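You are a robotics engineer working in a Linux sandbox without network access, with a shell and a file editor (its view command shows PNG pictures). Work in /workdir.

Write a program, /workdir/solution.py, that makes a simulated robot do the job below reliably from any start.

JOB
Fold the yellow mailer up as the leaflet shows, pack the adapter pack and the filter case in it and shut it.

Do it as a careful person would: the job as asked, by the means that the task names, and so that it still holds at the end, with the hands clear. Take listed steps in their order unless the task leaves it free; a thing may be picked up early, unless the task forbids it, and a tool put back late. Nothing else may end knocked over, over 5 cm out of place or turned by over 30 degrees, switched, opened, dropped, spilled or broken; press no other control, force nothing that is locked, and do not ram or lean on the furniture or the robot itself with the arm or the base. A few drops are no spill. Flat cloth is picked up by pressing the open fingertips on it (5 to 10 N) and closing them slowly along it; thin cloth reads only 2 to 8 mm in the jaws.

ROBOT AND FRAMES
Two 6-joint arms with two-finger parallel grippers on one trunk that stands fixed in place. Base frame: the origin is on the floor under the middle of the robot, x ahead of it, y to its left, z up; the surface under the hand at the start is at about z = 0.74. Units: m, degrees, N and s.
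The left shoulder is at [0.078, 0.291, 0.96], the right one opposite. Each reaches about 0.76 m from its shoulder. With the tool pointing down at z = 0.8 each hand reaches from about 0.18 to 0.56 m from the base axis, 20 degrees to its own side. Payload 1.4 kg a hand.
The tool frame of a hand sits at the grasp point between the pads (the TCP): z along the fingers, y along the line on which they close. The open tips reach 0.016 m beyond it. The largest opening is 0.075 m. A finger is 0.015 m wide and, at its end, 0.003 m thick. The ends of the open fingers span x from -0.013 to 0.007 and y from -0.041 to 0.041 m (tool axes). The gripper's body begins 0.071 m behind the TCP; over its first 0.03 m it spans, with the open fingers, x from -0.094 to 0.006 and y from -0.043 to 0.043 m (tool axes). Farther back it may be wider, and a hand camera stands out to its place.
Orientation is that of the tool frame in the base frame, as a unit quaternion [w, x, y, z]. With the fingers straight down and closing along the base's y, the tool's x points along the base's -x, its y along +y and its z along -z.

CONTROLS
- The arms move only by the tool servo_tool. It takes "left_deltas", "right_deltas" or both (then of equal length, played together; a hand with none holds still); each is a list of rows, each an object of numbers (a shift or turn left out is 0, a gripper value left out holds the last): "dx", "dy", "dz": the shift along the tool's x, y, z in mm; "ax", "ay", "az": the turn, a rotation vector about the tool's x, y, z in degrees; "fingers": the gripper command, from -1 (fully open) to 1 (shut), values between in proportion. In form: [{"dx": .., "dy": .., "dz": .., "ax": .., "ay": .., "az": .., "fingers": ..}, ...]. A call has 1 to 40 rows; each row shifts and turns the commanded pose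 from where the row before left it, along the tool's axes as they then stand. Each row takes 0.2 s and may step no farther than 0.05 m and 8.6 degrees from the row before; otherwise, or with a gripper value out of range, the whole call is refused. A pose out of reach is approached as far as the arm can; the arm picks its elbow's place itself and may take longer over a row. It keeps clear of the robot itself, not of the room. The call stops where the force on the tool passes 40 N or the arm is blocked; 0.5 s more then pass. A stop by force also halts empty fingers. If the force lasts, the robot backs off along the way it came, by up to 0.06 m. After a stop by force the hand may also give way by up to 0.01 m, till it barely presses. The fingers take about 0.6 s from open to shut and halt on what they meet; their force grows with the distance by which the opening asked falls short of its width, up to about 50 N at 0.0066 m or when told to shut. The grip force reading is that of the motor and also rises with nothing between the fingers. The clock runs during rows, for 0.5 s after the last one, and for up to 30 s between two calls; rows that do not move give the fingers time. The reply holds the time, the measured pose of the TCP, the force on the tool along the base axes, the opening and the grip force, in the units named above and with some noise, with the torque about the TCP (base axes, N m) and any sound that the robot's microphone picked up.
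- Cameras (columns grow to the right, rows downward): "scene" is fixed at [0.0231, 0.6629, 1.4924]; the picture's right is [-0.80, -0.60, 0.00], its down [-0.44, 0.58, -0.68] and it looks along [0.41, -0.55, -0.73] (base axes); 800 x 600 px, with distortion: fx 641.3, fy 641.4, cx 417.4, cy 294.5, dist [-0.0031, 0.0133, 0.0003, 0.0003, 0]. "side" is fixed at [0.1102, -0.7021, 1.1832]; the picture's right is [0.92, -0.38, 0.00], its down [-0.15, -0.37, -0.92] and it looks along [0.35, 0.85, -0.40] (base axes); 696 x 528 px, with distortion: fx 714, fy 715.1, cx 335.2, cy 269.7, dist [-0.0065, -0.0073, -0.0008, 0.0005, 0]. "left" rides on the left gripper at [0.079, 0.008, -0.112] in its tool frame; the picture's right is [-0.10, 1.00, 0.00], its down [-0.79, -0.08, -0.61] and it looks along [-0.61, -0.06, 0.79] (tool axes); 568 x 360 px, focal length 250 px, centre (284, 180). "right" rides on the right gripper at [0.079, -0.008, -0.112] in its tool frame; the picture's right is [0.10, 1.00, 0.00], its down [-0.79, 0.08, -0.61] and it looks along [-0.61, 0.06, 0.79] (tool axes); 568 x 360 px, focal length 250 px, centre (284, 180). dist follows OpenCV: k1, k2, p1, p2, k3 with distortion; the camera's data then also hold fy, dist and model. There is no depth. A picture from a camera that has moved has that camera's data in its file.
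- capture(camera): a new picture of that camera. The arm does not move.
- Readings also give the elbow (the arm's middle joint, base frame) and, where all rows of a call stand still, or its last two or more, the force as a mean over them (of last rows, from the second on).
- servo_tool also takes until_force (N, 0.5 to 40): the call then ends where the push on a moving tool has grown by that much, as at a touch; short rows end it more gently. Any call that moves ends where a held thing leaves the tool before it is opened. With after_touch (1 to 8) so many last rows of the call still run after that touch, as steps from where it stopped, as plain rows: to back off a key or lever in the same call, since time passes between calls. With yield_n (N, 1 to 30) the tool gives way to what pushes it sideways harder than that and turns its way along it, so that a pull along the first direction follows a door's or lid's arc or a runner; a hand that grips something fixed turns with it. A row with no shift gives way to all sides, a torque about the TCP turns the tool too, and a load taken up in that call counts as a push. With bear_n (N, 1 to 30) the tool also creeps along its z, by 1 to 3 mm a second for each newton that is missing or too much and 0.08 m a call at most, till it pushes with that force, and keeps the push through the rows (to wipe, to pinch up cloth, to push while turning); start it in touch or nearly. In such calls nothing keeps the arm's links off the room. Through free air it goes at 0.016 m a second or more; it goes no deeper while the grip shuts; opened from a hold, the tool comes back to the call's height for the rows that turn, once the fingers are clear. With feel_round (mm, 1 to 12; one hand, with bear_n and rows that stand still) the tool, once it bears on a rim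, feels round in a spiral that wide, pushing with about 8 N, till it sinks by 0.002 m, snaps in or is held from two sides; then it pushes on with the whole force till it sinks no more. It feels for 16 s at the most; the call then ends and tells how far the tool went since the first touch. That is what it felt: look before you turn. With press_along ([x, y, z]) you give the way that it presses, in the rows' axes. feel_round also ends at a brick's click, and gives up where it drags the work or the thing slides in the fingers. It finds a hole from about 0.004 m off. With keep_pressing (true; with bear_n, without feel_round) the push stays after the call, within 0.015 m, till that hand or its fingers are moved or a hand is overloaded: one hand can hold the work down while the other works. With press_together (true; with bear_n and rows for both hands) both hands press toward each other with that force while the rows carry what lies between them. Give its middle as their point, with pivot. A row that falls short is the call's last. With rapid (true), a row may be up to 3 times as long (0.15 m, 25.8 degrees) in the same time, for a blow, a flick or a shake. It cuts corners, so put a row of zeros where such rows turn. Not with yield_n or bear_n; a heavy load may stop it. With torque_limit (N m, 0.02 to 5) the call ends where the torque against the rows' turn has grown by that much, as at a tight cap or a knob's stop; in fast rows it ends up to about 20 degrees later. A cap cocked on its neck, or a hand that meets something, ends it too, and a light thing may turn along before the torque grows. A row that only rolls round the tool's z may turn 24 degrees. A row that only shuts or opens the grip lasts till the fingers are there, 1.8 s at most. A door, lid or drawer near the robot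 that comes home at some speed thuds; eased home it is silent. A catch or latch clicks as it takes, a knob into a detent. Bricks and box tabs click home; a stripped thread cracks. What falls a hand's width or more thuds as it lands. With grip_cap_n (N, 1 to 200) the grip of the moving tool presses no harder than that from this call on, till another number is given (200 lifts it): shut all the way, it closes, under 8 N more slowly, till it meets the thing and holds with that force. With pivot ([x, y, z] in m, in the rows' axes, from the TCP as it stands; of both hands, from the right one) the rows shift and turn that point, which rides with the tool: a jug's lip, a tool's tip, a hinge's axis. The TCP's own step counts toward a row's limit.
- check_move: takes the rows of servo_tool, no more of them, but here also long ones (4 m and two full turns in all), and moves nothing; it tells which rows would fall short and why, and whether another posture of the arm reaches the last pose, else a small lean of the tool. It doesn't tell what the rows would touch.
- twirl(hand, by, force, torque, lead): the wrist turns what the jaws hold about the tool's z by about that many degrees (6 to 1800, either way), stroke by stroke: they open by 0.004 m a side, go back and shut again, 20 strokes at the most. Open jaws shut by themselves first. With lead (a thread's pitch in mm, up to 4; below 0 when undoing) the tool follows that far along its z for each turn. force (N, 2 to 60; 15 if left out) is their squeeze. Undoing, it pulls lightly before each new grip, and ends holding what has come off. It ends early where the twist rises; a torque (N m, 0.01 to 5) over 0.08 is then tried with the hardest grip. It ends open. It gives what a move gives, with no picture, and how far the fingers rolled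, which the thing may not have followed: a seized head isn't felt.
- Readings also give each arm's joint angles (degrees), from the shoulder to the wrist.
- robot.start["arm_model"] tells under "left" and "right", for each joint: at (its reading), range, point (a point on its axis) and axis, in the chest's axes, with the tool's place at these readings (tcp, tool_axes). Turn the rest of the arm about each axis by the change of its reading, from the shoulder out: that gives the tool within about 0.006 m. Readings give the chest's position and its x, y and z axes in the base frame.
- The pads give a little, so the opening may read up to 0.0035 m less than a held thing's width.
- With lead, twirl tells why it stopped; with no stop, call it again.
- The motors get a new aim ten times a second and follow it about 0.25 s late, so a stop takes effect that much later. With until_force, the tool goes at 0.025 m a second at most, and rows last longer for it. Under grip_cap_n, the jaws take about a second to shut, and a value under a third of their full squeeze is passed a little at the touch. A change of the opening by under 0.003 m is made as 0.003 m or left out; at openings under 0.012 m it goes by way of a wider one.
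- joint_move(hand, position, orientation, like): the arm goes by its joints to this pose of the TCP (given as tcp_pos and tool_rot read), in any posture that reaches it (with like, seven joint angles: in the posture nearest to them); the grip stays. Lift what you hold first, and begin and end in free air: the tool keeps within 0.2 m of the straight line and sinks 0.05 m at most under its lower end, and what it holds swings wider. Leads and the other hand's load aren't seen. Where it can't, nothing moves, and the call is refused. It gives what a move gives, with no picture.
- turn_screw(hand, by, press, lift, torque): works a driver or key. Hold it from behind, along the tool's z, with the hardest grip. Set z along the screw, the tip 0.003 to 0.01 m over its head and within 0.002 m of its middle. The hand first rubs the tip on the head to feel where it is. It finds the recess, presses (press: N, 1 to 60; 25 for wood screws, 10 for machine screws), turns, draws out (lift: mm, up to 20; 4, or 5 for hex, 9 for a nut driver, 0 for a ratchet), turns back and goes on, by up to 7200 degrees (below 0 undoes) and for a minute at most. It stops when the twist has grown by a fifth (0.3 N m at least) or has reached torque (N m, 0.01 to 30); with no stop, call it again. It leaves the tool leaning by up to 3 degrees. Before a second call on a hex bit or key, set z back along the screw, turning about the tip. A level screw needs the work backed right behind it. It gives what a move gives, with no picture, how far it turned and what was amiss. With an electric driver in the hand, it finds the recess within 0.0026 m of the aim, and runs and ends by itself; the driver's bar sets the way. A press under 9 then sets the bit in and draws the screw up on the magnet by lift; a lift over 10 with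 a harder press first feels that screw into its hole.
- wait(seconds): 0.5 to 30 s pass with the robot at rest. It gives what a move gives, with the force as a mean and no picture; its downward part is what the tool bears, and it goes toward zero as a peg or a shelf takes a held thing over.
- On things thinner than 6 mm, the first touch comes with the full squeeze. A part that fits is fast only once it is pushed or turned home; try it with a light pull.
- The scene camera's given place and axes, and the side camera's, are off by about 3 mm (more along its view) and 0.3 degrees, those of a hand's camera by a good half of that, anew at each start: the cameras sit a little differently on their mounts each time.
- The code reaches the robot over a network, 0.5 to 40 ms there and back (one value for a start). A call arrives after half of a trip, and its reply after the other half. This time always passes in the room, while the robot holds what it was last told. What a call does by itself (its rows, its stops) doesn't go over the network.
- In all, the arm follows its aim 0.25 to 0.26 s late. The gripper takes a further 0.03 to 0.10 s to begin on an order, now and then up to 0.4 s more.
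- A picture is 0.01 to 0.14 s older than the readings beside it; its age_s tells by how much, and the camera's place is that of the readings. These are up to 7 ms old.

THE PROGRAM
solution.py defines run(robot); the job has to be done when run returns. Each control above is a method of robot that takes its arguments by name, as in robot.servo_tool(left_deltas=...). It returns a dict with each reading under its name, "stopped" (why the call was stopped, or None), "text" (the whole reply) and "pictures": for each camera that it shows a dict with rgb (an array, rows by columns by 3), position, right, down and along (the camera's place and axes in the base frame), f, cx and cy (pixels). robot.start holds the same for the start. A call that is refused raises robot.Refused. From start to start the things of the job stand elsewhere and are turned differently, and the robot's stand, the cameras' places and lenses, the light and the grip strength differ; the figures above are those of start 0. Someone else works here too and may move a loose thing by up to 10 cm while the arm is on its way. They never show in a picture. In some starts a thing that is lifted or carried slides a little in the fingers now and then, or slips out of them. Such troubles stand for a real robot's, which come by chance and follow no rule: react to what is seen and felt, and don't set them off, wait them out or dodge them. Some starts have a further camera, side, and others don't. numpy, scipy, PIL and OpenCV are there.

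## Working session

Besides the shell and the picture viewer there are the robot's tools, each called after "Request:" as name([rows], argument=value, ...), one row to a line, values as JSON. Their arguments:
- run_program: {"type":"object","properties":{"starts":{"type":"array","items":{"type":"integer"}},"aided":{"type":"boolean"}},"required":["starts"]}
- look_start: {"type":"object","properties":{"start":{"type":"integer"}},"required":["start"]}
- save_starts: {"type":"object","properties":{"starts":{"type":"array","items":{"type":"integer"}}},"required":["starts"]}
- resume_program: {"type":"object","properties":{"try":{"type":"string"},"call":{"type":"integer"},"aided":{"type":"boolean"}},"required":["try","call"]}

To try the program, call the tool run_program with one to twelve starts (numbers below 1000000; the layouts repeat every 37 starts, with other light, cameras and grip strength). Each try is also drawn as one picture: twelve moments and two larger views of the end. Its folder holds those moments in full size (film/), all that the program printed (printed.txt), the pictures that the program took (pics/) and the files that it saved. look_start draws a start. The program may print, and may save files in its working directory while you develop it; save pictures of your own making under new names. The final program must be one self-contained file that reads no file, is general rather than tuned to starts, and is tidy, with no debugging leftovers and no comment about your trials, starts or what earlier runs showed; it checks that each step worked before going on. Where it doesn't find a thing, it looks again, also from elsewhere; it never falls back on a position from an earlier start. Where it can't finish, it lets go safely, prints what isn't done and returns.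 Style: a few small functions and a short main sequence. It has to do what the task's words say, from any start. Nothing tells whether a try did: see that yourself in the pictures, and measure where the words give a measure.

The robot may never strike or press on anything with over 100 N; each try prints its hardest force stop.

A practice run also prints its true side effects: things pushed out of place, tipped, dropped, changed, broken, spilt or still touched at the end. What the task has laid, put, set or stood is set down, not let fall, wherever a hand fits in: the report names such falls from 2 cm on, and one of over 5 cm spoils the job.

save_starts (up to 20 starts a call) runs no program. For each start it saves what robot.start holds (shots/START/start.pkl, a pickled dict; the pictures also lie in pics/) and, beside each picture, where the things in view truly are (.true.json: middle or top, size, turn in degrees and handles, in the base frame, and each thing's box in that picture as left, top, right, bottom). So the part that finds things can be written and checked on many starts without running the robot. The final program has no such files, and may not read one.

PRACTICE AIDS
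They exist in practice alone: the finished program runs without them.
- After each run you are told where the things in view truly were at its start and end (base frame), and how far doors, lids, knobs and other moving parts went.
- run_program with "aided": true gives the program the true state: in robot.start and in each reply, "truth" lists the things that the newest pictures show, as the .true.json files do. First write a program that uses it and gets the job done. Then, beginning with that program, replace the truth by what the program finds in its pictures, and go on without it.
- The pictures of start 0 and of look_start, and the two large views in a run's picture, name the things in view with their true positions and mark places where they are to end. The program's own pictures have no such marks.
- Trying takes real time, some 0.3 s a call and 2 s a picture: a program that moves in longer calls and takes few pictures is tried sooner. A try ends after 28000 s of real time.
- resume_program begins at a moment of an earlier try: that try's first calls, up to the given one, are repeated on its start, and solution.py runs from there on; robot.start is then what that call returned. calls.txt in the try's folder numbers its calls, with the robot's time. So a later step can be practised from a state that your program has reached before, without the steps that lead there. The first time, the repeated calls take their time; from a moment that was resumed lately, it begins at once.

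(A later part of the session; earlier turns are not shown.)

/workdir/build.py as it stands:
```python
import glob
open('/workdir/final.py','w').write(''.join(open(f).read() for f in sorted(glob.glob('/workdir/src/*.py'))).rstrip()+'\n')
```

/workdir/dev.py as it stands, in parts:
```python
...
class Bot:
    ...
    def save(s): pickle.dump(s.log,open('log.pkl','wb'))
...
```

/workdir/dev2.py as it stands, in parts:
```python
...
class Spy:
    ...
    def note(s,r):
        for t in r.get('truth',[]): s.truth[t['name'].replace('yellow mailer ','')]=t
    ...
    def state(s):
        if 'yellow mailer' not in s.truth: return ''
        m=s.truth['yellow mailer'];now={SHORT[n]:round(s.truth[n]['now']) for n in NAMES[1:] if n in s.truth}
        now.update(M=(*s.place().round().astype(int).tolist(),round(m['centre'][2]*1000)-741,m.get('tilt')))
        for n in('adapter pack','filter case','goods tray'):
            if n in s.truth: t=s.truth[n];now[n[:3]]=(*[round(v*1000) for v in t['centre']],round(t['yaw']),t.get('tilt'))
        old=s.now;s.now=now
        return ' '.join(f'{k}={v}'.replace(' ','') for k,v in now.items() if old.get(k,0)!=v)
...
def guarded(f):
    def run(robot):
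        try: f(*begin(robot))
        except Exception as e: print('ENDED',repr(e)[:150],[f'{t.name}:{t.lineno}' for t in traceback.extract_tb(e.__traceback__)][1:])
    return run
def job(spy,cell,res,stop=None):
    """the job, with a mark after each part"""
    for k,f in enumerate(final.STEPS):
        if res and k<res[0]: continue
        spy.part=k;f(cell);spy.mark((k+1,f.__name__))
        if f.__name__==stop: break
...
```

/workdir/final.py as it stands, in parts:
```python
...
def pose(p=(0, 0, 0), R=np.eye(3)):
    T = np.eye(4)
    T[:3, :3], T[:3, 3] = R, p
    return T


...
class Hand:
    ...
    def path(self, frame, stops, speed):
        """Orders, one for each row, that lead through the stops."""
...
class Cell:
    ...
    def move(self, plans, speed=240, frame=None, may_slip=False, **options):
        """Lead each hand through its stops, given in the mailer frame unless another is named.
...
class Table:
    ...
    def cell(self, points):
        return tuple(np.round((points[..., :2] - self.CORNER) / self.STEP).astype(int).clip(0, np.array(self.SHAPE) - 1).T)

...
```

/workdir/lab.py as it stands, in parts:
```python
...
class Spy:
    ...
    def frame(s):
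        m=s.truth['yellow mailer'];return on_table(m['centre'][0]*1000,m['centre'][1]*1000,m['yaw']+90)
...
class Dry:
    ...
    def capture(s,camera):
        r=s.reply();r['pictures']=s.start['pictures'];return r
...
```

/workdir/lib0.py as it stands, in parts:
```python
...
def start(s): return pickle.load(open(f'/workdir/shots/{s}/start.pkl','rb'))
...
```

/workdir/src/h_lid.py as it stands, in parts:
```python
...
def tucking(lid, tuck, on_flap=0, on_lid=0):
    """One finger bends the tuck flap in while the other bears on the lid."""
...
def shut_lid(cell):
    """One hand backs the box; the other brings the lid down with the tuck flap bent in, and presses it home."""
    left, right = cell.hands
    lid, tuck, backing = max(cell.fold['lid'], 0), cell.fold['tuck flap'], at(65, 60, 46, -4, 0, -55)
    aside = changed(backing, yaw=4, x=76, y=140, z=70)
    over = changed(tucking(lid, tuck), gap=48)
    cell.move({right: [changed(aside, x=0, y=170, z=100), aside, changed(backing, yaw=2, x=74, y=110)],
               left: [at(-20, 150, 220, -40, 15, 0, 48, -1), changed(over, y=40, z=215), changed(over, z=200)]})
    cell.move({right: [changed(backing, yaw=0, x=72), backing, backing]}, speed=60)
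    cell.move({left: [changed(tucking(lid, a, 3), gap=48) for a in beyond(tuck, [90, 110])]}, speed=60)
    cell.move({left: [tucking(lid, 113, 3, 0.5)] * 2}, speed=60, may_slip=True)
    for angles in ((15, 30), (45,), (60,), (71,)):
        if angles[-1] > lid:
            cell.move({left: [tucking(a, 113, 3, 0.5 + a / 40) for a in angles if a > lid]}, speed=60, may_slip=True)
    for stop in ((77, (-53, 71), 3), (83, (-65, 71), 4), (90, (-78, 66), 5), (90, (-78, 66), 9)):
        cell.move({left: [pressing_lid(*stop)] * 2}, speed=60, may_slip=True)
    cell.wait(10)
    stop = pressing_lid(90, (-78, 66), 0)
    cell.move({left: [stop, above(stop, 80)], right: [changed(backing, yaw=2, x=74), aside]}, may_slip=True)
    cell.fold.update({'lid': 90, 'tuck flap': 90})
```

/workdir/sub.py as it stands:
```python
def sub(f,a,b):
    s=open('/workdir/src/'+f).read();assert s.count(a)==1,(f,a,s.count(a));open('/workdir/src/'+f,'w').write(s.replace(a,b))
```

```bash
cd /workdir && cat dev2.py sol_dev.py
```

```text
"""development harness round final.py: truth, marks, resume"""
import os,sys,pickle,copy,time,traceback
import numpy as np
import final
from final import *
np.set_printoptions(precision=1,suppress=True,linewidth=220)
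SHORT={n:''.join(w[0] for w in n.split()) for n in NAMES[1:]};SHORT['lid']='lid'
LONG={v:k for k,v in SHORT.items()}
class Spy:
    def __init__(s,robot):
        s.robot=robot;s.start=robot.start;s.Refused=robot.Refused;s.truth={};s.n=0;s.cell=None;s.now={};s.part=0;s.last=robot.start;s.log=open('log.txt','w');s.note(robot.start);s.t0=time.time()
    def note(s,r):
        for t in r.get('truth',[]): s.truth[t['name'].replace('yellow mailer ','')]=t
    def key(s):
        r=s.last;return np.r_[np.r_[r['left_tcp_pos'],r['right_tcp_pos'],r['left_gripper_width']/3,r['right_gripper_width']/3]*1000,r['left_joint angles'],r['right_joint angles']]
    def mark(s,name):
        s.say(f'MARK {name} call {s.n} t={s.last["clock"]} real={time.time()-s.t0:.0f}')
        if os.environ.get('DRY'): return
        d={k:v for k,v in s.cell.__dict__.items() if k not in('robot','reply')}
        pickle.dump((s.key(),name,s.n,s.truth,d),open(f'/workdir/marks/{os.getpid()}_{time.time():.3f}.pkl','wb'))
    def restore(s):
        if s.start['clock']==0: return None
        best=3;got=None
        for f in sorted(os.listdir('/workdir/marks'),key=lambda f:f.split('_')[1]):
            e=pickle.load(open('/workdir/marks/'+f,'rb'));d=np.abs(e[0]-s.key()).sum()
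            if d<best+.5: best=min(best,d);got=e
        assert got,'no mark here'
        s.n=got[2];s.truth={**got[3],**s.truth};s.cell.__dict__.update(got[4]);print('resumed at',got[1],s.n);return got[1]
    def say(s,*a,out=False):
        print(*a,file=s.log,flush=True)
        if out: print(*a)
    def place(s):
        m=s.truth.get('yellow mailer')
        return np.array([m['centre'][0]*1000,m['centre'][1]*1000,wrap(m['yaw']+90)]) if m else np.zeros(3)
    def state(s):
        if 'yellow mailer' not in s.truth: return ''
        m=s.truth['yellow mailer'];now={SHORT[n]:round(s.truth[n]['now']) for n in NAMES[1:] if n in s.truth}
        now.update(M=(*s.place().round().astype(int).tolist(),round(m['centre'][2]*1000)-741,m.get('tilt')))
        for n in('adapter pack','filter case','goods tray'):
            if n in s.truth: t=s.truth[n];now[n[:3]]=(*[round(v*1000) for v in t['centre']],round(t['yaw']),t.get('tilt'))
        old=s.now;s.now=now
        return ' '.join(f'{k}={v}'.replace(' ','') for k,v in now.items() if old.get(k,0)!=v)
    def __getattr__(s,k):
        def call(**kw):
            r=getattr(s.robot,k)(**kw);s.n+=1;s.note(r)
            if 'left_tcp_pos' in r: s.last=r
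            f=next(f for f in traceback.extract_stack()[::-1][1:] if f.name not in('move','send','look','wait','press','<listcomp>','<dictcomp>'))
            t='';c=s.cell
            if k=='servo_tool':
                c.reply=r
                for h in(c.left,c.right):
                    if h.name+'_deltas' in kw:
                        p=c.tip(h);o=(stop_of(inv(c.mailer.frame)@h.true(h.told),0,0)*h.mirror)[:3]
                        t+=f" {h.name[0].upper()}{p[:3].round().astype(int).tolist()}{(p[:3]-o).round().astype(int).tolist()}w{p[6]:.0f}F{np.round(r[h.name+'_wrist_force']).astype(int).tolist()}".replace(', ',',')
            s.say(s.n,f'{f.name}:{f.lineno}'+t,k if k!='servo_tool' else '',s.state(),r.get('heard') or '')
            for e in r:
                if ('reach' in e or 'clear' in e) and k!='check_move': s.say('  !KEY',s.n,f.name,e[:5],str(r[e])[8:100],out=True)
            if r.get('stopped'): s.say('  !STOP',s.n,f.name,r['stopped'][:100],out=True)
            if k=='capture' and not os.environ.get('DRY'):
                pickle.dump(dict(pic=r['pictures'][kw['camera']],reply={a:b for a,b in s.last.items() if a not in('pictures','arm_model')},truth=dict(s.truth),cam=kw['camera'],where=f.name,
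                    errors={h.name:h.errors for h in(c.left,c.right)},frame=c.mailer.frame,fold=dict(c.mailer.fold)),open(f'pic{s.n:03d}.pkl','wb'))
            return r
        return call
def watch(spy,name,after):
    f=getattr(final,name)
    def g(*a,**k):
        r=f(*a,**k);after(r,*a,**k);return r
    setattr(final,name,g)
def begin(robot):
    spy=Spy(robot);cell=Cell(spy);spy.cell=cell
    def located(r,P,guesses,loose):
        m,share=r;T=spy.truth
        spy.say(f'  seen {share:.2f} {outline_share(P,m):.2f}',place_of(m.frame),place_of(m.frame)-spy.place() if T else '',' '.join(f"{SHORT[n]}={m.fold[n]:.0f}"+(f"/{T[n]['now']:.0f}" if n in T else '') for n in loose))
    watch(spy,'locate',located)
    def good(r,p,name):
        t=spy.truth.get(name);spy.say('  good',name[:3],r,np.array([t['centre'][0]*1000,t['centre'][1]*1000,t['yaw']+90]) if t else '')
    watch(spy,'see_good',good)
    watch(spy,'solve_errors',lambda r,S,f:spy.say(f'  solved {r[0]:.1f}',[len(v) for v in S.values()],place_of(r[1]),spy.place(),out=True))
    watch_steps(spy,cell)
    return spy,cell,spy.restore()
def guarded(f):
    def run(robot):
        try: f(*begin(robot))
        except Exception as e: print('ENDED',repr(e)[:150],[f'{t.name}:{t.lineno}' for t in traceback.extract_tb(e.__traceback__)][1:])
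    return run
def job(spy,cell,res,stop=None):
    """the job, with a mark after each part"""
    for k,f in enumerate(final.STEPS):
        if res and k<res[0]: continue
        spy.part=k;f(cell);spy.mark((k+1,f.__name__))
        if f.__name__==stop: break
def watch_steps(spy,cell):
    f=final.achieve
    def achieve(cell,what,done,act,*a,**k):
        n=[0]
        def counted(*b): n[0]+=1;spy.say('ACT',what,n[0]);act(*b)
        try: f(cell,what,done,counted,*a,**k)
        finally:
            if n[0]>1+('front wall' in what): spy.say(f'{what} x{n[0]}',out=True)
        if n[0] and spy.part>0: spy.mark((spy.part,what))
    final.achieve=achieve
import sys;sys.path.insert(0,'/workdir')
from dev2 import *
run=guarded(job)
```

```bash
cd /workdir && ls runs/103_start2251/pics | tail -20; cat > peek.py <<'EOF'
import sys;sys.path.insert(0,'/workdir')
from dev2 import *
def run(robot):
    spy=Spy(robot)
    for c in ('scene','side','left','right'):
        try: spy.note(robot.capture(camera=c))
        except Exception as e: pass
    print(spy.state())
    for k in ('left_tcp_pos','right_tcp_pos','left_gripper_width','left_wrist_force'): print(k,robot.start.get(k))
EOF
cp peek.py solution.py
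python - <<'EOF'
from PIL import Image
import glob
fs=sorted(glob.glob('runs/103_start2251/pics/*.png'))[-8:]
print(fs)
W=Image.new('RGB',(568*2,360*4))
for i,f in enumerate(fs): W.paste(Image.open(f),(568*(i%2),360*(i//2)))
W.save('v/a.png')
EOF
```

```text
326_left.json
326_left.png
327_right.json
327_right.png
339_left.json
339_left.png
340_right.json
340_right.png
357_left.json
357_left.png
358_right.json
358_right.png
373_left.json
373_left.png
374_right.json
374_right.png
389_left.json
389_left.png
390_right.json
390_right.png
['runs/103_start2251/pics/339_left.png', 'runs/103_start2251/pics/340_right.png', 'runs/103_start2251/pics/357_left.png', 'runs/103_start2251/pics/358_right.png', 'runs/103_start2251/pics/373_left.png', 'runs/103_start2251/pics/374_right.png', 'runs/103_start2251/pics/389_left.png', 'runs/103_start2251/pics/390_right.png']
```

View /workdir/v/a.png

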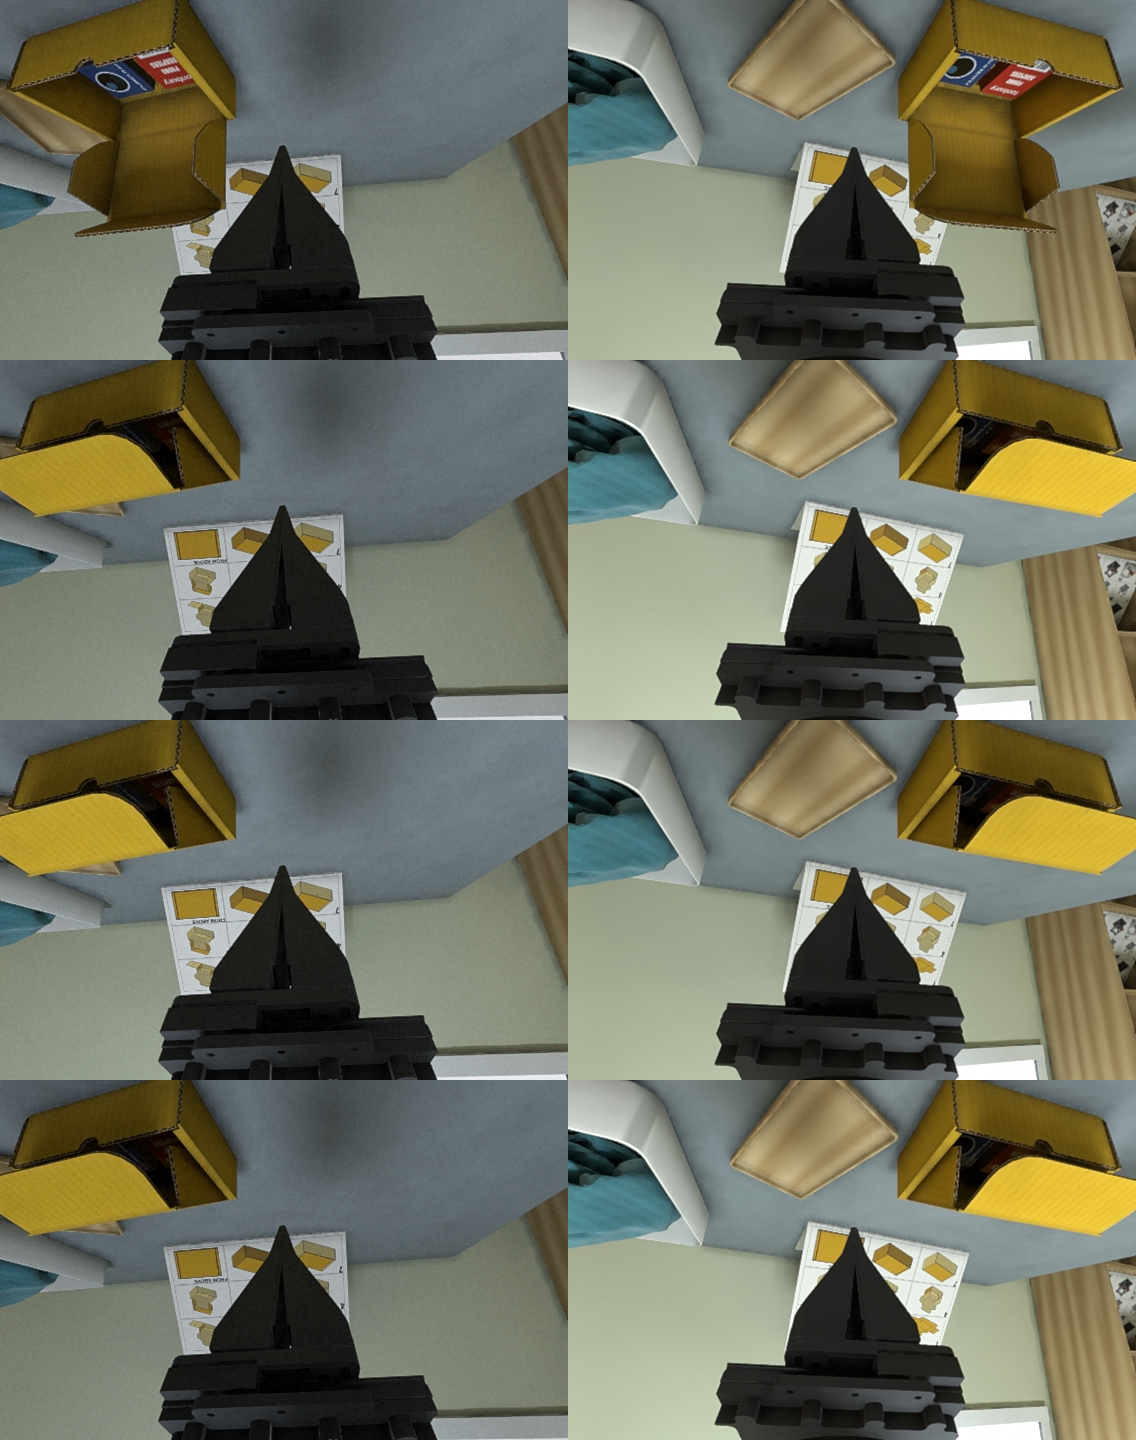

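Request:
resume_program(try="103_start2251", call=301, aided=true)

```text
start 2251: the program ran to its end; ended at 606 s after 4 calls; force stops 0; side effects: mailer lid is still touched; mailer flap is still touched; picture: runs/105_start2251/film.png
truly, at the start (base frame, m): yellow mailer middle [0.318, 0.261, 0.741], turned -56.0 degrees; adapter pack middle [0.538, -0.079, 0.753], turned -115.0 degrees; yellow mailer inside top [0.321, 0.263, 0.743], turned -56.0 degrees; filter case middle [0.456, -0.041, 0.752], turned -115.0 degrees; yellow mailer front wall middle [0.246, 0.213, 0.741], turned to 0.0 degrees (shut 90.0, open 0.0); yellow mailer back wall middle [0.39, 0.309, 0.741], turned to -0.0 degrees (shut 90.0, open 0.0); yellow mailer left outer wall middle [0.252, 0.36, 0.741], turned to -0.0 degrees (shut 90.0, open 0.0); yellow mailer left front ear middle [0.186, 0.305, 0.741], turned to -0.0 degrees (shut 90.0, open 0.0); yellow mailer right outer wall middle [0.384, 0.162, 0.741], turned to -0.0 degrees (shut 90.0, open 0.0); yellow mailer left back ear middle [0.328, 0.4, 0.741], turned to 0.0 degrees (shut 90.0, open 0.0); yellow mailer left wall top middle [0.233, 0.388, 0.741], turned to 0.0 degrees (shut 90.0, open 0.0); yellow mailer right front ear middle [0.307, 0.122, 0.741], turned to -0.0 degrees (shut 90.0, open 0.0); yellow mailer right back ear middle [0.45, 0.217, 0.741], turned to 0.0 degrees (shut 90.0, open 0.0); yellow mailer right wall top middle [0.402, 0.134, 0.741], turned to 0.0 degrees (shut 90.0, open 0.0); yellow mailer left inner wall middle [0.215, 0.416, 0.741], turned to 0.0 degrees (shut 90.0, open 0.0); yellow mailer lid middle [0.462, 0.356, 0.741], turned to -0.0 degrees (shut 90.0, open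 0.0)
truly, at the end (base frame, m): yellow mailer middle [0.396, 0.137, 0.741], turned -82.0 degrees; adapter pack middle [0.385, 0.171, 0.752], turned -82.0 degrees; filter case middle [0.402, 0.105, 0.751], turned -172.0 degrees; yellow mailer right back ear middle [0.439, 0.057, 0.771], turned to 89.5 degrees (shut 90.0, open 0.0); yellow mailer tuck flap middle [0.423, 0.141, 0.899], turned to 115.1 degrees (shut 90.0, open 0.0); yellow mailer right lid wing middle [0.438, 0.065, 0.857], turned to 90.6 degrees (shut 90.0, open 0.0); yellow mailer right wall top middle [0.408, 0.053, 0.803], turned to 82.7 degrees (shut 90.0, open 0.0); yellow mailer right inner wall middle [0.407, 0.056, 0.773], turned to 96.6 degrees (shut 90.0, open 0.0); yellow mailer right outer wall middle [0.408, 0.049, 0.772], turned to 89.6 degrees (shut 90.0, open 0.0); yellow mailer lid middle [0.449, 0.145, 0.857], turned to 3.0 degrees (shut 90.0, open 0.0); yellow mailer back wall middle [0.452, 0.145, 0.772], turned to 89.7 degrees (shut 90.0, open 0.0); yellow mailer left lid wing middle [0.417, 0.215, 0.857], turned to 97.0 degrees (shut 90.0, open 0.0); yellow mailer front wall middle [0.34, 0.129, 0.772], turned to 90.4 degrees (shut 90.0, open 0.0); goods tray middle [0.497, -0.06, 0.746], turned -115.0 degrees; yellow mailer left back ear middle [0.415, 0.226, 0.771], turned to 89.5 degrees (shut 90.0, open 0.0); yellow mailer left inner wall middle [0.384, 0.218, 0.773], turned to 96.4 degrees (shut 90.0, open 0.0)
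truly, parts that move: yellow mailer front wall turns from 90 (shut) to 0 (open) degrees: 0 at the start, 0 to 138.9 on the way, 90.4 at the end; yellow mailer back wall turns from 90 (shut) to 0 (open) degrees: -0 at the start, -0.2 to 155 on the way, 89.7 at the end; yellow mailer left outer wall turns from 90 (shut) to 0 (open) degrees: -0 at the start, -0 to 90.4 on the way, 89.6 at the end; yellow mailer left front ear turns from 90 (shut) to 0 (open) degrees: -0 at the start, -8.3 to 140.7 on the way, 89.5 at the end; yellow mailer right outer wall turns from 90 (shut) to 0 (open) degrees: -0 at the start, -0.1 to 90.4 on the way, 89.6 at the end; yellow mailer left back ear turns from 90 (shut) to 0 (open) degrees: 0 at the start, -53.9 to 141.4 on the way, 89.5 at the end; yellow mailer left wall top turns from 90 (shut) to 0 (open) degrees: 0 at the start, -0.2 to 99.2 on the way, 82.9 at the end; yellow mailer right front ear turns from 90 (shut) to 0 (open) degrees: -0 at the start, -8.3 to 142.8 on the way, 89.5 at the end
fw=90 bw=90 lid=3 tf=115 lbe=90 low=90 lwt=83 liw=96 llw=97 rfe=90 rbe=90 row=90 rwt=83 riw=97 rlw=91 M=(396,137,8,0,0) ada=(385,171,752,-82,0) fil=(402,105,751,-172,0) goo=(497,-60,746,-115,0)
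left_tcp_pos [0.4372, 0.0935, 0.9185]
right_tcp_pos [0.4751, 0.0763, 0.7915]
left_gripper_width 0.0295
left_wrist_force [3.5, -1.4, 4.6]
```

```bash
cd /workdir && grep -n "shut_lid" runs/104_start2251/log.txt | cut -c1-260; grep -n "seen" runs/104_start2251/log.txt | tail -3
```

```text
362:297 shut_lid:1420 L[52,-45,201][-1,0,0]w48F[-7,3,-2] R[72,111,49][-2,1,3]w0F[-5,-2,0]   
363:298 shut_lid:1422 R[64,60,47][-1,0,1]w0F[-2,0,-1]   
364:299 shut_lid:1423 L[50,-43,162][-5,1,-1]w48F[3,-2,4]  lid=0 tf=108 M=(403,137,8,1,0) 
365:300 shut_lid:1424 L[42,-44,160][-2,0,0]w29F[2,-2,4]  lid=2 tf=113 M=(403,137,8,0,0) 
366:301 shut_lid:1427 L[0,-43,141][4,-1,2]w29F[2,-2,4]  bw=91 lid=26 tf=116 
367:302 shut_lid:1427 L[-16,-43,122][3,-1,3]w30F[0,-1,4]  lid=40 
368:303 shut_lid:1427 L[-29,-43,98][0,-1,1]w33F[-2,1,5]  lid=57 tf=112 M=(404,137,9,0,0) ada=(393,172,752,-81,0) fil=(409,102,751,-170,0) 
369:304 shut_lid:1427 L[-31,-42,78][-1,0,-1]w36F[-4,0,4]  lid=70 tf=106 M=(407,138,8,0,0) ada=(397,174,752,-82,0) fil=(411,103,751,-171,0) 
370:305 shut_lid:1429 L[-38,-43,74][5,0,2]w33F[-2,2,3]  lid=76 tf=100 M=(407,138,7,0,0) ada=(397,173,752,-82,0) 
371:306 shut_lid:1429 L[-44,-43,70][6,-1,1]w42F[-2,2,1]  lid=82 tf=97 M=(406,138,7,0,0) ada=(396,173,752,-82,0) fil=(411,102,751,-171,0) 
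372:307 shut_lid:1429 L[-48,-43,62][7,-1,0]w55F[-2,1,1]  fw=89 lid=89 tf=90 
373:308 shut_lid:1429 L[-49,-42,59][9,-3,0]w55F[2,-1,4]  lid=91 tf=88 fil=(411,102,751,-172,0) 
374:309 shut_lid:1430 wait  
375:310 shut_lid:1432 L[-51,-45,142][0,0,-3]w54F[0,-1,-3] R[76,140,69][0,0,-1]w0F[12,2,-2]   
343:  seen 0.43 0.79 [403.3 141.1   8. ] [ 0.3  4.1 -0. ] lid=0/0 tf=69/66 llw=94/91 rlw=-2/0
358:  seen 0.44 0.77 [402.5 142.    8.5] [-0.5  5.   0.5] lid=-2/-1 tf=70/66 llw=94/91 rlw=91/91
379:  seen 0.45 0.92 [406.  142.1   7.5] [-0.   4.1  0.5] lid=92/91 tf=84/88 llw=70/91 rlw=73/91
```

Request:
resume_program(try="103_start2251", call=304, aided=true)

```text
start 2251: the program ran to its end; ended at 610 s after 4 calls; force stops 0; side effects: mailer lid is still touched; mailer flap is still touched; mailer right side is still touched; picture: runs/106_start2251/film.png
truly, at the start (base frame, m): yellow mailer middle [0.318, 0.261, 0.741], turned -56.0 degrees; adapter pack middle [0.538, -0.079, 0.753], turned -115.0 degrees; yellow mailer inside top [0.321, 0.263, 0.743], turned -56.0 degrees; filter case middle [0.456, -0.041, 0.752], turned -115.0 degrees; yellow mailer front wall middle [0.246, 0.213, 0.741], turned to 0.0 degrees (shut 90.0, open 0.0); yellow mailer back wall middle [0.39, 0.309, 0.741], turned to -0.0 degrees (shut 90.0, open 0.0); yellow mailer left outer wall middle [0.252, 0.36, 0.741], turned to -0.0 degrees (shut 90.0, open 0.0); yellow mailer left front ear middle [0.186, 0.305, 0.741], turned to -0.0 degrees (shut 90.0, open 0.0); yellow mailer right outer wall middle [0.384, 0.162, 0.741], turned to -0.0 degrees (shut 90.0, open 0.0); yellow mailer left back ear middle [0.328, 0.4, 0.741], turned to 0.0 degrees (shut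 90.0, open 0.0); yellow mailer left wall top middle [0.233, 0.388, 0.741], turned to 0.0 degrees (shut 90.0, open 0.0); yellow mailer right front ear middle [0.307, 0.122, 0.741], turned to -0.0 degrees (shut 90.0, open 0.0); yellow mailer right back ear middle [0.45, 0.217, 0.741], turned to 0.0 degrees (shut 90.0, open 0.0); yellow mailer right wall top middle [0.402, 0.134, 0.741], turned to 0.0 degrees (shut 90.0, open 0.0); yellow mailer left inner wall middle [0.215, 0.416, 0.741], turned to 0.0 degrees (shut 90.0, open 0.0); yellow mailer lid middle [0.462, 0.356, 0.741], turned to -0.0 degrees (shut 90.0, open 0.0)
truly, at the end (base frame, m): filter case middle [0.404, 0.105, 0.751], turned -171.0 degrees; yellow mailer tuck flap middle [0.348, 0.13, 0.829], turned to 100.1 degrees (shut 90.0, open 0.0); yellow mailer right wall top middle [0.41, 0.053, 0.803], turned to 82.7 degrees (shut 90.0, open 0.0); yellow mailer right inner wall middle [0.41, 0.057, 0.773], turned to 96.6 degrees (shut 90.0, open 0.0); yellow mailer right lid wing middle [0.405, 0.061, 0.809], turned to 90.6 degrees (shut 90.0, open 0.0); yellow mailer right outer wall middle [0.411, 0.05, 0.772], turned to 89.6 degrees (shut 90.0, open 0.0); yellow mailer lid middle [0.404, 0.138, 0.829], turned to 60.2 degrees (shut 90.0, open 0.0); yellow mailer back wall middle [0.453, 0.146, 0.772], turned to 91.2 degrees (shut 90.0, open 0.0); yellow mailer front wall middle [0.342, 0.129, 0.772], turned to 90.3 degrees (shut 90.0, open 0.0); yellow mailer left lid wing middle [0.382, 0.21, 0.809], turned to 96.9 degrees (shut 90.0, open 0.0); yellow mailer left wall top middle [0.384, 0.222, 0.803], turned to 82.9 degrees (shut 90.0, open 0.0); goods tray middle [0.497, -0.06, 0.746], turned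 -115.0 degrees; yellow mailer left outer wall middle [0.384, 0.225, 0.772], turned to 89.6 degrees (shut 90.0, open 0.0); mailer leaflet middle [0.804, 0.187, 0.873], turned -91.0 degrees; teal t-shirt middle [0.619, -0.332, 0.79], its own corners (two of the hem, then the upper outer ends) [[0.576, -0.43, 0.746], [0.594, -0.398, 0.745], [0.659, -0.429, 0.775], [0.644, -0.428, 0.748]], the middle of its top edge [0.64, -0.273, 0.823], 12% lying open; washing basket middle [0.625, -0.328, 0.775], turned 180.0 degrees
truly, parts that move: yellow mailer front wall turns from 90 (shut) to 0 (open) degrees: 0 at the start, 0 to 90.4 on the way, 90.3 at the end; yellow mailer back wall turns from 90 (shut) to 0 (open) degrees: -0 at the start, -0 to 91.3 on the way, 91.2 at the end; yellow mailer left outer wall turns from 90 (shut) to 0 (open) degrees: -0 at the start, -0 to 89.6 on the way, 89.6 at the end; yellow mailer left front ear turns from 90 (shut) to 0 (open) degrees: -0 at the start, -0 to -0 on the way, -0 at the end; yellow mailer right outer wall turns from 90 (shut) to 0 (open) degrees: -0 at the start, -0 to 89.6 on the way, 89.6 at the end; yellow mailer left back ear turns from 90 (shut) to 0 (open) degrees: 0 at the start, 0 to 89.5 on the way, 89.5 at the end; yellow mailer left wall top turns from 90 (shut) to 0 (open) degrees: 0 at the start, 0 to 82.9 on the way, 82.9 at the end; yellow mailer right front ear turns from 90 (shut) to 0 (open) degrees: -0 at the start, -0 to -0 on the way, -0 at the end
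fw=90 bw=91 lid=60 tf=100 low=90 lwt=83 liw=96 llw=97 row=90 rwt=83 riw=97 rlw=91 M=(397,137,9,0,0) ada=(386,171,752,-82,0) fil=(404,105,751,-171,0) goo=(497,-60,746,-115,0)
left_tcp_pos [0.3534, 0.0807, 0.8547]
right_tcp_pos [0.4751, 0.0763, 0.7915]
left_gripper_width 0.0329
left_wrist_force [-2.7, 1.7, 6.8]
```

Request:
resume_program(try="103_start2251", call=305, aided=true)

```text
start 2251: the program ran to its end; ended at 611 s after 4 calls; force stops 0; side effects: mailer back is still touched; mailer lid is still touched; mailer flap is still touched; picture: runs/107_start2251/film.png
truly, at the start (base frame, m): yellow mailer middle [0.318, 0.261, 0.741], turned -56.0 degrees; adapter pack middle [0.538, -0.079, 0.753], turned -115.0 degrees; yellow mailer inside top [0.321, 0.263, 0.743], turned -56.0 degrees; filter case middle [0.456, -0.041, 0.752], turned -115.0 degrees; yellow mailer front wall middle [0.246, 0.213, 0.741], turned to 0.0 degrees (shut 90.0, open 0.0); yellow mailer back wall middle [0.39, 0.309, 0.741], turned to -0.0 degrees (shut 90.0, open 0.0); yellow mailer left outer wall middle [0.252, 0.36, 0.741], turned to -0.0 degrees (shut 90.0, open 0.0); yellow mailer left front ear middle [0.186, 0.305, 0.741], turned to -0.0 degrees (shut 90.0, open 0.0); yellow mailer right outer wall middle [0.384, 0.162, 0.741], turned to -0.0 degrees (shut 90.0, open 0.0); yellow mailer left back ear middle [0.328, 0.4, 0.741], turned to 0.0 degrees (shut 90.0, open 0.0); yellow mailer left wall top middle [0.233, 0.388, 0.741], turned to 0.0 degrees (shut 90.0, open 0.0); yellow mailer right front ear middle [0.307, 0.122, 0.741], turned to -0.0 degrees (shut 90.0, open 0.0); yellow mailer right back ear middle [0.45, 0.217, 0.741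], turned to 0.0 degrees (shut 90.0, open 0.0); yellow mailer right wall top middle [0.402, 0.134, 0.741], turned to 0.0 degrees (shut 90.0, open 0.0); yellow mailer left inner wall middle [0.215, 0.416, 0.741], turned to 0.0 degrees (shut 90.0, open 0.0); yellow mailer lid middle [0.462, 0.356, 0.741], turned to -0.0 degrees (shut 90.0, open 0.0)
truly, at the end (base frame, m): filter case middle [0.407, 0.106, 0.751], turned -172.0 degrees; yellow mailer tuck flap middle [0.344, 0.13, 0.806], turned to 90.5 degrees (shut 90.0, open 0.0); yellow mailer right wall top middle [0.413, 0.054, 0.803], turned to 82.7 degrees (shut 90.0, open 0.0); yellow mailer right lid wing middle [0.407, 0.062, 0.796], turned to 90.6 degrees (shut 90.0, open 0.0); yellow mailer right outer wall middle [0.413, 0.051, 0.772], turned to 89.6 degrees (shut 90.0, open 0.0); yellow mailer lid middle [0.403, 0.139, 0.818], turned to 73.0 degrees (shut 90.0, open 0.0); yellow mailer front wall middle [0.345, 0.13, 0.772], turned to 91.1 degrees (shut 90.0, open 0.0); yellow mailer back wall middle [0.456, 0.146, 0.772], turned to 91.1 degrees (shut 90.0, open 0.0); yellow mailer left lid wing middle [0.386, 0.211, 0.796], turned to 96.9 degrees (shut 90.0, open 0.0); yellow mailer left wall top middle [0.388, 0.223, 0.803], turned to 82.9 degrees (shut 90.0, open 0.0); goods tray middle [0.497, -0.06, 0.746], turned -115.0 degrees; yellow mailer left outer wall middle [0.388, 0.226, 0.772], turned to 89.6 degrees (shut 90.0, open 0.0); mailer leaflet middle [0.804, 0.187, 0.873], turned -91.0 degrees; teal t-shirt middle [0.619, -0.332, 0.79], its own corners (two of the hem, then the upper outer ends) [[0.576, -0.43, 0.746], [0.594, -0.398, 0.745], [0.659, -0.429, 0.775], [0.644, -0.428, 0.748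]], the middle of its top edge [0.64, -0.273, 0.823], 12% lying open; washing basket middle [0.625, -0.328, 0.775], turned 180.0 degrees
truly, parts that move: yellow mailer front wall turns from 90 (shut) to 0 (open) degrees: 0 at the start, 0 to 91.1 on the way, 91.1 at the end; yellow mailer back wall turns from 90 (shut) to 0 (open) degrees: -0 at the start, -0 to 91.3 on the way, 91.1 at the end; yellow mailer left outer wall turns from 90 (shut) to 0 (open) degrees: -0 at the start, -0 to 89.6 on the way, 89.6 at the end; yellow mailer left front ear turns from 90 (shut) to 0 (open) degrees: -0 at the start, -0 to -0 on the way, -0 at the end; yellow mailer right outer wall turns from 90 (shut) to 0 (open) degrees: -0 at the start, -0 to 89.6 on the way, 89.6 at the end; yellow mailer left back ear turns from 90 (shut) to 0 (open) degrees: 0 at the start, 0 to 89.5 on the way, 89.5 at the end; yellow mailer left wall top turns from 90 (shut) to 0 (open) degrees: 0 at the start, 0 to 82.9 on the way, 82.9 at the end; yellow mailer right front ear turns from 90 (shut) to 0 (open) degrees: -0 at the start, -0 to -0 on the way, -0 at the end
fw=91 bw=91 lid=73 tf=90 low=90 lwt=83 liw=96 llw=97 row=90 rwt=83 riw=96 rlw=91 M=(400,138,8,0,0) ada=(390,173,752,-82,0) fil=(407,106,751,-172,0) goo=(497,-60,746,-115,0)
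left_tcp_pos [0.3501, 0.0809, 0.8346]
right_tcp_pos [0.4772, 0.0767, 0.7913]
left_gripper_width 0.036
left_wrist_force [-2.4, 0.1, 4.0]
```

```bash
cd /workdir && sed -n 1,178p src/a_model.py | sed -n '/the mailer/,$p'
```

```text
    """Each panel's pose in the mailer frame; its own z = 0 is the middle of the card."""
    poses = {'floor': pose((0, 0, CARD / 2))}
    for name in NAMES[1:]:
        parent, point, out, _ = PANELS[name]
        poses[name] = poses[parent] @ about(np.r_[point, 0], (out[1], -out[0], 0), fold[name])
    return np.array(list(poses.values()))


def carry(poses, owner, points):
    return np.einsum('nij,nj->ni', poses[owner, :3, :3], points) + poses[owner, :3, 3]


class Mailer:
    """Where the mailer lies and how far each crease is folded."""

    def __init__(self, frame, fold=None):
        self.frame = frame
        self.fold = dict(fold or dict.fromkeys(NAMES[1:], 0.0))

    def corners(self):
        return carry(self.frame @ panel_poses(self.fold), VERTEX_OWNER, VERTEX)

    def rim(self):
        """Points round all its panels, in its own frame."""
        return carry(panel_poses(self.fold), OWNER, RIM)
```

```bash
cd /workdir && for r in 100 104; do for d in runs/${r}_start*; do echo -n "$d: "; grep "shut_lid" $d/log.txt | sed -n 4,9p | sed -E 's/.*L(\[[^]]*\])(\[[^]]*\]).*F\[[^]]*\]/\1/; s/M=.*//; s/ada=.*//; s/fil=.*//; s/[a-z]w=[0-9]*//g; s/l?[lr]?lw=[0-9]*//g' | tr -s ' ' | tr '\n' '|'; echo; done; done
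```

```text
runs/100_start1112: [42,-45,163] lid=2 tf=114 |[-1,-43,144] lid=26 tf=116 l |[-18,-42,125] lid=41 tf=117 |[-30,-42,101] lid=58 tf=108 |[-31,-41,81] lid=71 tf=103 |[-37,-43,76] lid=78 tf=100 |
runs/100_start1132: [42,-44,165] lid=1 tf=113 |[0,-42,145] lid=25 tf=116 |[-18,-42,126] lid=40 tf=117 |[-29,-42,102] lid=56 tf=114 |[-30,-40,82] lid=69 tf=112 |[-37,-41,78] lid=76 tf=101 |
runs/100_start1483: [42,-44,160] lid=3 tf=115 |[1,-41,142] lid=25 tf=118 |[-15,-41,123] lid=40 tf=120 |[-27,-40,99] lid=57 |[-31,-40,79] lid=72 tf=111 l |[-38,-42,75] lid=77 tf=100 |
runs/100_start1490: [39,-44,160] lid=2 tf=119 |[0,-42,143] lid=25 |[-17,-42,123] lid=41 tf=120 |[-30,-42,100] lid=59 tf=116 |[-34,-41,81] lid=71 tf=107 |[-40,-42,74] lid=80 tf=98 r |
runs/100_start1491: [41,-43,162] lid=2 tf=114 |[-1,-41,142] lid=26 tf=119 |[-18,-40,121] lid=42 |[-30,-40,99] lid=61 tf=120 |[-32,-40,79] lid=72 tf=106 |[-38,-42,76] lid=78 tf=100 |
runs/100_start1493: 
runs/100_start1494: [42,-47,162] tf=114 |[-2,-45,142] lid=27 tf=116 |[-17,-45,124] lid=42 tf=114 r |[-29,-45,99] lid=59 tf=109 |[-31,-45,79] lid=72 tf=102 r |[-36,-46,75] lid=78 tf=100 |
runs/100_start1496: [42,-44,162] lid=2 tf=116 |[0,-43,143] lid=25 tf=118 |[-16,-43,125] lid=40 |[-28,-43,101] lid=57 tf=112 |[-30,-42,81] lid=70 tf=108 |[-38,-43,76] lid=77 tf=101 |
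runs/100_start1505: [42,-44,162] lid=2 tf=115 |[0,-43,143] lid=25 tf=118 |[-16,-42,124] lid=40 |[-28,-42,101] lid=57 tf=113 |[-30,-41,81] lid=69 tf=106 |[-36,-43,77] lid=76 tf=101 r |
runs/100_start1509: [41,-44,162] lid=2 tf=116 |[-2,-41,141] lid=28 |[-17,-42,122] lid=44 tf=114 |[-29,-42,98] lid=61 tf=109 |[-31,-42,81] lid=71 tf=103 |[-37,-43,76] lid=78 tf=100 |
runs/100_start1515: [40,-45,162] lid=2 tf=115 |[-2,-44,144] lid=26 tf=117 |[-20,-42,123] lid=43 tf=115 |[-31,-42,100] lid=58 tf=111 |[-34,-41,80] lid=72 tf=103 r |[-40,-43,76] lid=78 tf=99 |
runs/100_start1516: [41,-44,162] lid=2 tf=115 |[0,-42,142] lid=26 tf=120 |[-16,-41,123] lid=40 |[-28,-41,98] lid=58 tf=117 |[-30,-40,80] lid=71 tf=110 |[-32,-42,78] lid=74 tf=112 r |
runs/104_start2224: [44,-44,163] lid=1 tf=117 |[1,-43,142] lid=25 tf=122 |[-15,-43,125] lid=38 tf=123 |[-26,-43,100] lid=58 tf=117 |[-29,-42,81] lid=70 tf=112 |[-36,-43,76] lid=77 tf=100 l |
runs/104_start2240: [41,-45,158] tf=121 |[-1,-43,140] lid=26 tf=122 |[-20,-43,120] lid=43 tf=119 |[-31,-42,97] lid=61 tf=112 r |[-35,-41,77] lid=74 tf=102 |[-35,-41,77] tf=104 |
runs/104_start2251: [42,-44,160] lid=2 tf=113 |[0,-43,141] lid=26 tf=116 |[-16,-43,122] lid=40 |[-29,-43,98] lid=57 tf=112 |[-31,-42,78] lid=70 tf=106 |[-38,-43,74] lid=76 tf=100 |
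```

```bash
cd /workdir && sed -n 60,152p src/a_model.py
```

```text
    return (degrees + period / 2) % period - period / 2


def way(degrees):
    return np.array([np.cos(np.radians(degrees)), np.sin(np.radians(degrees))])


def about(point, axis, degrees):
    R = turn(axis, degrees)
    return pose(point - R @ point, R)


WORLD = on_table(0, 0, 0)


# ---------------------------------------------------------------- the blank
# Mailer frame: origin under the middle of the floor, x towards the lid, y to the left.

def whole(half):
    return half + [(x, -y) for x, y in half[::-1]]


def cut_panels():
    """name: (parent, a point on the crease, way out from the crease, outline)"""
    ear = [(59, 85), (59, 133), (63, 137.7), (99.5, 137.7), (113.8, 113), (115.5, 85)]
    panels = {
        'floor': (None, None, None, whole([(-56.5, 88.2), (56.5, 88.2)])),
        'front wall': ('floor', (-56.5, 0), -X,
                       whole([(-106.5, 1), (-109.7, 7.8), (-117.6, 11), (-117.6, 85), (-56.5, 85)])),
        'back wall': ('floor', (56.5, 0), X, whole([(56.5, 85), (117.5, 85)])),
        'lid': ('back wall', (117.5, 0), X, whole([(117.5, 77.3), (227.3, 77.3)])),
        'tuck flap': ('lid', (227.3, 0), X,
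                      whole([(227.3, 72.7), (262, 72.6), (272.5, 69.2), (279, 62.7), (282.1, 53)]))}
    for side, s in (('left', 1), ('right', -1)):
        for name, parent, crease, outline in (
                ('front ear', 'front wall', 85, [(-x, y) for x, y in ear]),
                ('back ear', 'back wall', 85, ear),
                ('outer wall', 'floor', 88.2, [(-57.5, 88.2), (-57.5, 149.3), (57.5, 149.3), (57.5, 88.2)]),
                ('wall top', f'{side} outer wall', 149.3, [(-54, 149.3), (-53.8, 156.2), (53.8, 156.2), (54, 149.3)]),
                ('inner wall', f'{side} wall top', 156.2, [(-53.8, 156.2), (-51, 215.9), (51, 215.9), (53.8, 156.2)]),
                ('lid wing', 'lid', 77.3, [(119.5, 77.3), (122.5, 88.5), (128, 98.3), (138.7, 110.2), (152.4, 120.4),
                                           (168, 129.3), (202.5, 129.3), (220.7, 77.3)])):
            panels[f'{side} {name}'] = (parent, (0, s * crease), s * Y, [(x, s * y) for x, y in outline])
    return panels


PANELS = cut_panels()
NAMES = list(PANELS)
WALLS = ['front wall', 'back wall']
BOX = {name: 82 if 'top' in name else 98 if 'inner' in name else 90 for name in NAMES if 'wall' in name or 'ear' in name}
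VERTEX = np.array([(x, y, 0) for panel in PANELS.values() for x, y in panel[3]])
VERTEX_OWNER = np.array([i for i, panel in enumerate(PANELS.values()) for _ in panel[3]])
VERTEX_ENDS = np.flatnonzero(np.diff(VERTEX_OWNER)) + 1
CORNER = np.array([125, 225])


def flat_map():
    """The panel at each place of the flat blank, in half millimetres; -1 beside it."""
    labels = np.full((900, 820), -1, np.int8)
    for i, (_, _, _, outline) in enumerate(PANELS.values()):
        cv2.fillPoly(labels, [np.round((outline + CORNER) * 32).astype(np.int32)], i, shift=4)
    return labels


LABELS = flat_map()


def panel_at(points):
    u, v = np.round((points[:, :2] + CORNER) * 2).astype(int).T
    return LABELS[v.clip(0, 899), u.clip(0, 819)]


def rim_points():
    """Points round each panel: panel, place, outward normal, and whether the card is cut there."""
    rows = []
    for i, (_, _, _, outline) in enumerate(PANELS.values()):
        P = np.c_[outline, np.zeros(len(outline))]
        Q = np.roll(P, -1, 0)
        sense = np.sign(np.cross(P, Q)[:, 2].sum())
        for a, b in zip(P, Q):
            length = np.linalg.norm(b - a)
            normal = sense * np.cross(b - a, Z) / length
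            rows += [(i, *(a + (b - a) * t / length), *normal) for t in np.arange(3, length - 2.9, 4)]
    rows = np.array(rows)
    place, normal = rows[:, 1:4], rows[:, 4:]
    return rows[:, 0].astype(int), place, normal, panel_at(place + 0.8 * normal) < 0


OWNER, RIM, NORMAL, CUT = rim_points()


def panel_poses(fold):
    """Each panel's pose in the mailer frame; its own z = 0 is the middle of the card."""
```

```bash
cd /workdir && grep MARK runs/104_start2251/log.txt | tail -5; python - <<'EOF'
from sub import sub
sub('h_lid.py','''            cell.move({left: [tucking(a, 113, 3, 0.5 + a / 40) for a in angles if a > lid]}, speed=60, may_slip=True)''',
'''            cell.move({left: [tucking(a, np.interp(a, [30, 60], [113, 123]), 3, 0.5 + a / 40) for a in angles if a > lid]},
                      speed=60, may_slip=True)''')
EOF
python build.py
cat > solution.py <<'EOF'
import sys;sys.path.insert(0,'/workdir')
from dev2 import *
def test(spy,cell,res):
    cell.mailer.frame=cell.mailer.frame@pose((-7,0,0))
    job(spy,cell,res)
run=guarded(test)
EOF
```

```text
MARK (5, 'fold the left lid wing') call 284 t=567.5 real=1077
MARK (5, 'fold the right lid wing') call 296 t=603.0 real=1164
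MARK (6, 'fold_lid_flaps') call 296 t=603.0 real=1164
MARK (6, 'shut the lid') call 313 t=637.6 real=1253
MARK (7, 'shut') call 313 t=637.6 real=1253
```

Request:
resume_program(try="104_start2251", call=296, aided=true)

```text
start 2251: the program ran to its end; ended at 636 s after 17 calls; force stops 0; side effects: none; picture: runs/108_start2251/film.png
truly, at the start (base frame, m): yellow mailer middle [0.318, 0.261, 0.741], turned -56.0 degrees; adapter pack middle [0.538, -0.079, 0.753], turned -115.0 degrees; yellow mailer inside top [0.321, 0.263, 0.743], turned -56.0 degrees; filter case middle [0.456, -0.041, 0.752], turned -115.0 degrees; yellow mailer front wall middle [0.246, 0.213, 0.741], turned to 0.0 degrees (shut 90.0, open 0.0); yellow mailer back wall middle [0.39, 0.309, 0.741], turned to -0.0 degrees (shut 90.0, open 0.0); yellow mailer left outer wall middle [0.252, 0.36, 0.741], turned to -0.0 degrees (shut 90.0, open 0.0); yellow mailer left front ear middle [0.186, 0.305, 0.741], turned to -0.0 degrees (shut 90.0, open 0.0); yellow mailer right outer wall middle [0.384, 0.162, 0.741], turned to -0.0 degrees (shut 90.0, open 0.0); yellow mailer left back ear middle [0.328, 0.4, 0.741], turned to 0.0 degrees (shut 90.0, open 0.0); yellow mailer left wall top middle [0.233, 0.388, 0.741], turned to 0.0 degrees (shut 90.0, open 0.0); yellow mailer right front ear middle [0.307, 0.122, 0.741], turned to -0.0 degrees (shut 90.0, open 0.0); yellow mailer right back ear middle [0.45, 0.217, 0.741], turned to 0.0 degrees (shut 90.0, open 0.0); yellow mailer right wall top middle [0.402, 0.134, 0.741], turned to 0.0 degrees (shut 90.0, open 0.0); yellow mailer left inner wall middle [0.215, 0.416, 0.741], turned to 0.0 degrees (shut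 90.0, open 0.0); yellow mailer lid middle [0.462, 0.356, 0.741], turned to -0.0 degrees (shut 90.0, open 0.0)
truly, at the end (base frame, m): yellow mailer middle [0.401, 0.136, 0.741], turned -83.0 degrees; adapter pack middle [0.391, 0.172, 0.752], turned -83.0 degrees; yellow mailer inside top [0.404, 0.136, 0.743], turned -83.0 degrees; filter case middle [0.405, 0.1, 0.751], turned -172.0 degrees; yellow mailer right wall top middle [0.411, 0.051, 0.803], turned to 83.3 degrees (shut 90.0, open 0.0); yellow mailer left wall top middle [0.39, 0.221, 0.803], turned to 83.0 degrees (shut 90.0, open 0.0); yellow mailer left front ear middle [0.359, 0.217, 0.771], turned to 89.5 degrees (shut 90.0, open 0.0); yellow mailer right front ear middle [0.379, 0.048, 0.771], turned to 89.5 degrees (shut 90.0, open 0.0); yellow mailer right outer wall middle [0.411, 0.048, 0.772], turned to 89.6 degrees (shut 90.0, open 0.0); yellow mailer left outer wall middle [0.39, 0.224, 0.772], turned to 89.6 degrees (shut 90.0, open 0.0); yellow mailer right lid wing middle [0.41, 0.06, 0.778], turned to 90.6 degrees (shut 90.0, open 0.0); yellow mailer left lid wing middle [0.392, 0.212, 0.778], turned to 91.0 degrees (shut 90.0, open 0.0); yellow mailer right inner wall middle [0.41, 0.055, 0.773], turned to 96.0 degrees (shut 90.0, open 0.0); yellow mailer left inner wall middle [0.391, 0.217, 0.773], turned to 96.2 degrees (shut 90.0, open 0.0); yellow mailer right back ear middle [0.441, 0.055, 0.77], turned to 89.5 degrees (shut 90.0, open 0.0); yellow mailer left back ear middle [0.421, 0.224, 0.77], turned to 89.5 degrees (shut 90.0, open 0.0)
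truly, parts that move: yellow mailer front wall turns from 90 (shut) to 0 (open) degrees: 0 at the start, 0 to 138.5 on the way, 89.1 at the end; yellow mailer back wall turns from 90 (shut) to 0 (open) degrees: -0 at the start, -0.6 to 154.5 on the way, 91.3 at the end; yellow mailer left outer wall turns from 90 (shut) to 0 (open) degrees: -0 at the start, -0 to 90.4 on the way, 89.6 at the end; yellow mailer left front ear turns from 90 (shut) to 0 (open) degrees: -0 at the start, -7.5 to 142.4 on the way, 89.5 at the end; yellow mailer right outer wall turns from 90 (shut) to 0 (open) degrees: -0 at the start, -0.1 to 90.4 on the way, 89.6 at the end; yellow mailer left back ear turns from 90 (shut) to 0 (open) degrees: 0 at the start, -53 to 136.3 on the way, 89.5 at the end; yellow mailer left wall top turns from 90 (shut) to 0 (open) degrees: 0 at the start, -0.3 to 98.4 on the way, 83 at the end; yellow mailer right front ear turns from 90 (shut) to 0 (open) degrees: -0 at the start, -7.5 to 144.7 on the way, 89.5 at the end
resumed at (6, 'fold_lid_flaps') 296
```

```bash
cd /workdir && d=$(ls -d runs/*_start2251 | tail -1); cut -c1-200 $d/log.txt
```

```text
ACT shut the lid 1
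297 shut_lid:1420 L[52,-44,200][-1,0,-1]w48F[-8,4,-2] R[71,111,48][-3,1,2]w0F[2,1,1]  fw=90 bw=90 lid=-1 tf=66 lfe=90 lbe=90 low=90 lwt=83 liw=96 llw=91 rfe=90 rbe=90 row=90 rwt=83 riw=96 rlw=91 M=(40
298 shut_lid:1422 R[66,60,48][1,0,2]w0F[-1,-2,0]  M=(400,137,7,0,0) ada=(390,173,752,-83,0) fil=(405,102,751,-172,0) 
299 shut_lid:1423 L[49,-43,163][-5,2,0]w48F[-7,3,1]  lid=0 tf=105 fil=(404,102,751,-172,0) 
300 shut_lid:1424 L[42,-44,161][-2,0,0]w29F[0,0,4]  lid=3 tf=111 
301 shut_lid:1427 L[-1,-43,141][3,-1,2]w29F[-2,2,3]  bw=91 lid=27 tf=113 
302 shut_lid:1427 L[-16,-41,120][2,1,1]w30F[0,-1,4]  lid=43 tf=114 ada=(391,173,752,-82,0) fil=(405,102,751,-171,0) 
303 shut_lid:1427 L[-27,-41,95][-2,1,-2]w30F[-4,0,6]  lid=60 M=(401,137,8,0,0) fil=(406,102,751,-171,0) 
304 shut_lid:1427 L[-28,-42,78][-3,1,-2]w32F[-3,0,5]  lid=71 tf=110 M=(403,138,8,0,0) ada=(393,173,752,-82,0) fil=(408,102,751,-171,0) 
305 shut_lid:1430 L[-38,-44,73][5,-1,1]w35F[-1,2,2]  lid=77 tf=100 M=(401,137,7,0,0) ada=(392,172,752,-83,0) fil=(406,101,751,-172,0) 
306 shut_lid:1430 L[-44,-43,69][6,-1,0]w42F[-2,2,2]  lid=82 tf=96 M=(401,136,7,0,0) ada=(391,172,752,-83,0) fil=(406,100,751,-172,0) 
307 shut_lid:1430 L[-48,-42,62][7,-1,0]w55F[-2,1,2]  fw=89 lid=89 tf=91 fil=(405,100,751,-172,0) 
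308 shut_lid:1430 L[-50,-42,60][8,-3,0]w55F[-1,1,3]  lid=91 tf=89 
309 shut_lid:1431 wait  
310 shut_lid:1433 L[-50,-43,142][1,2,-3]w55F[0,0,-2] R[76,140,69][0,0,-1]w0F[7,2,-2]   
311 survey:754 L[-56,168,168][-1,-2,-2]w0F[1,1,0] R[-55,170,172][0,0,2]w0F[2,1,0]   
312 survey:755 capture  
313 survey:755 capture  
  seen 0.47 0.92 [399.9 140.3   7. ] [-1.1  4.3 -0. ] lid=92/91 tf=84/89 llw=70/91 rlw=75/91
MARK (6, 'shut the lid') call 313 t=636.1 real=55
MARK (7, 'shut') call 313 t=636.1 real=55
```

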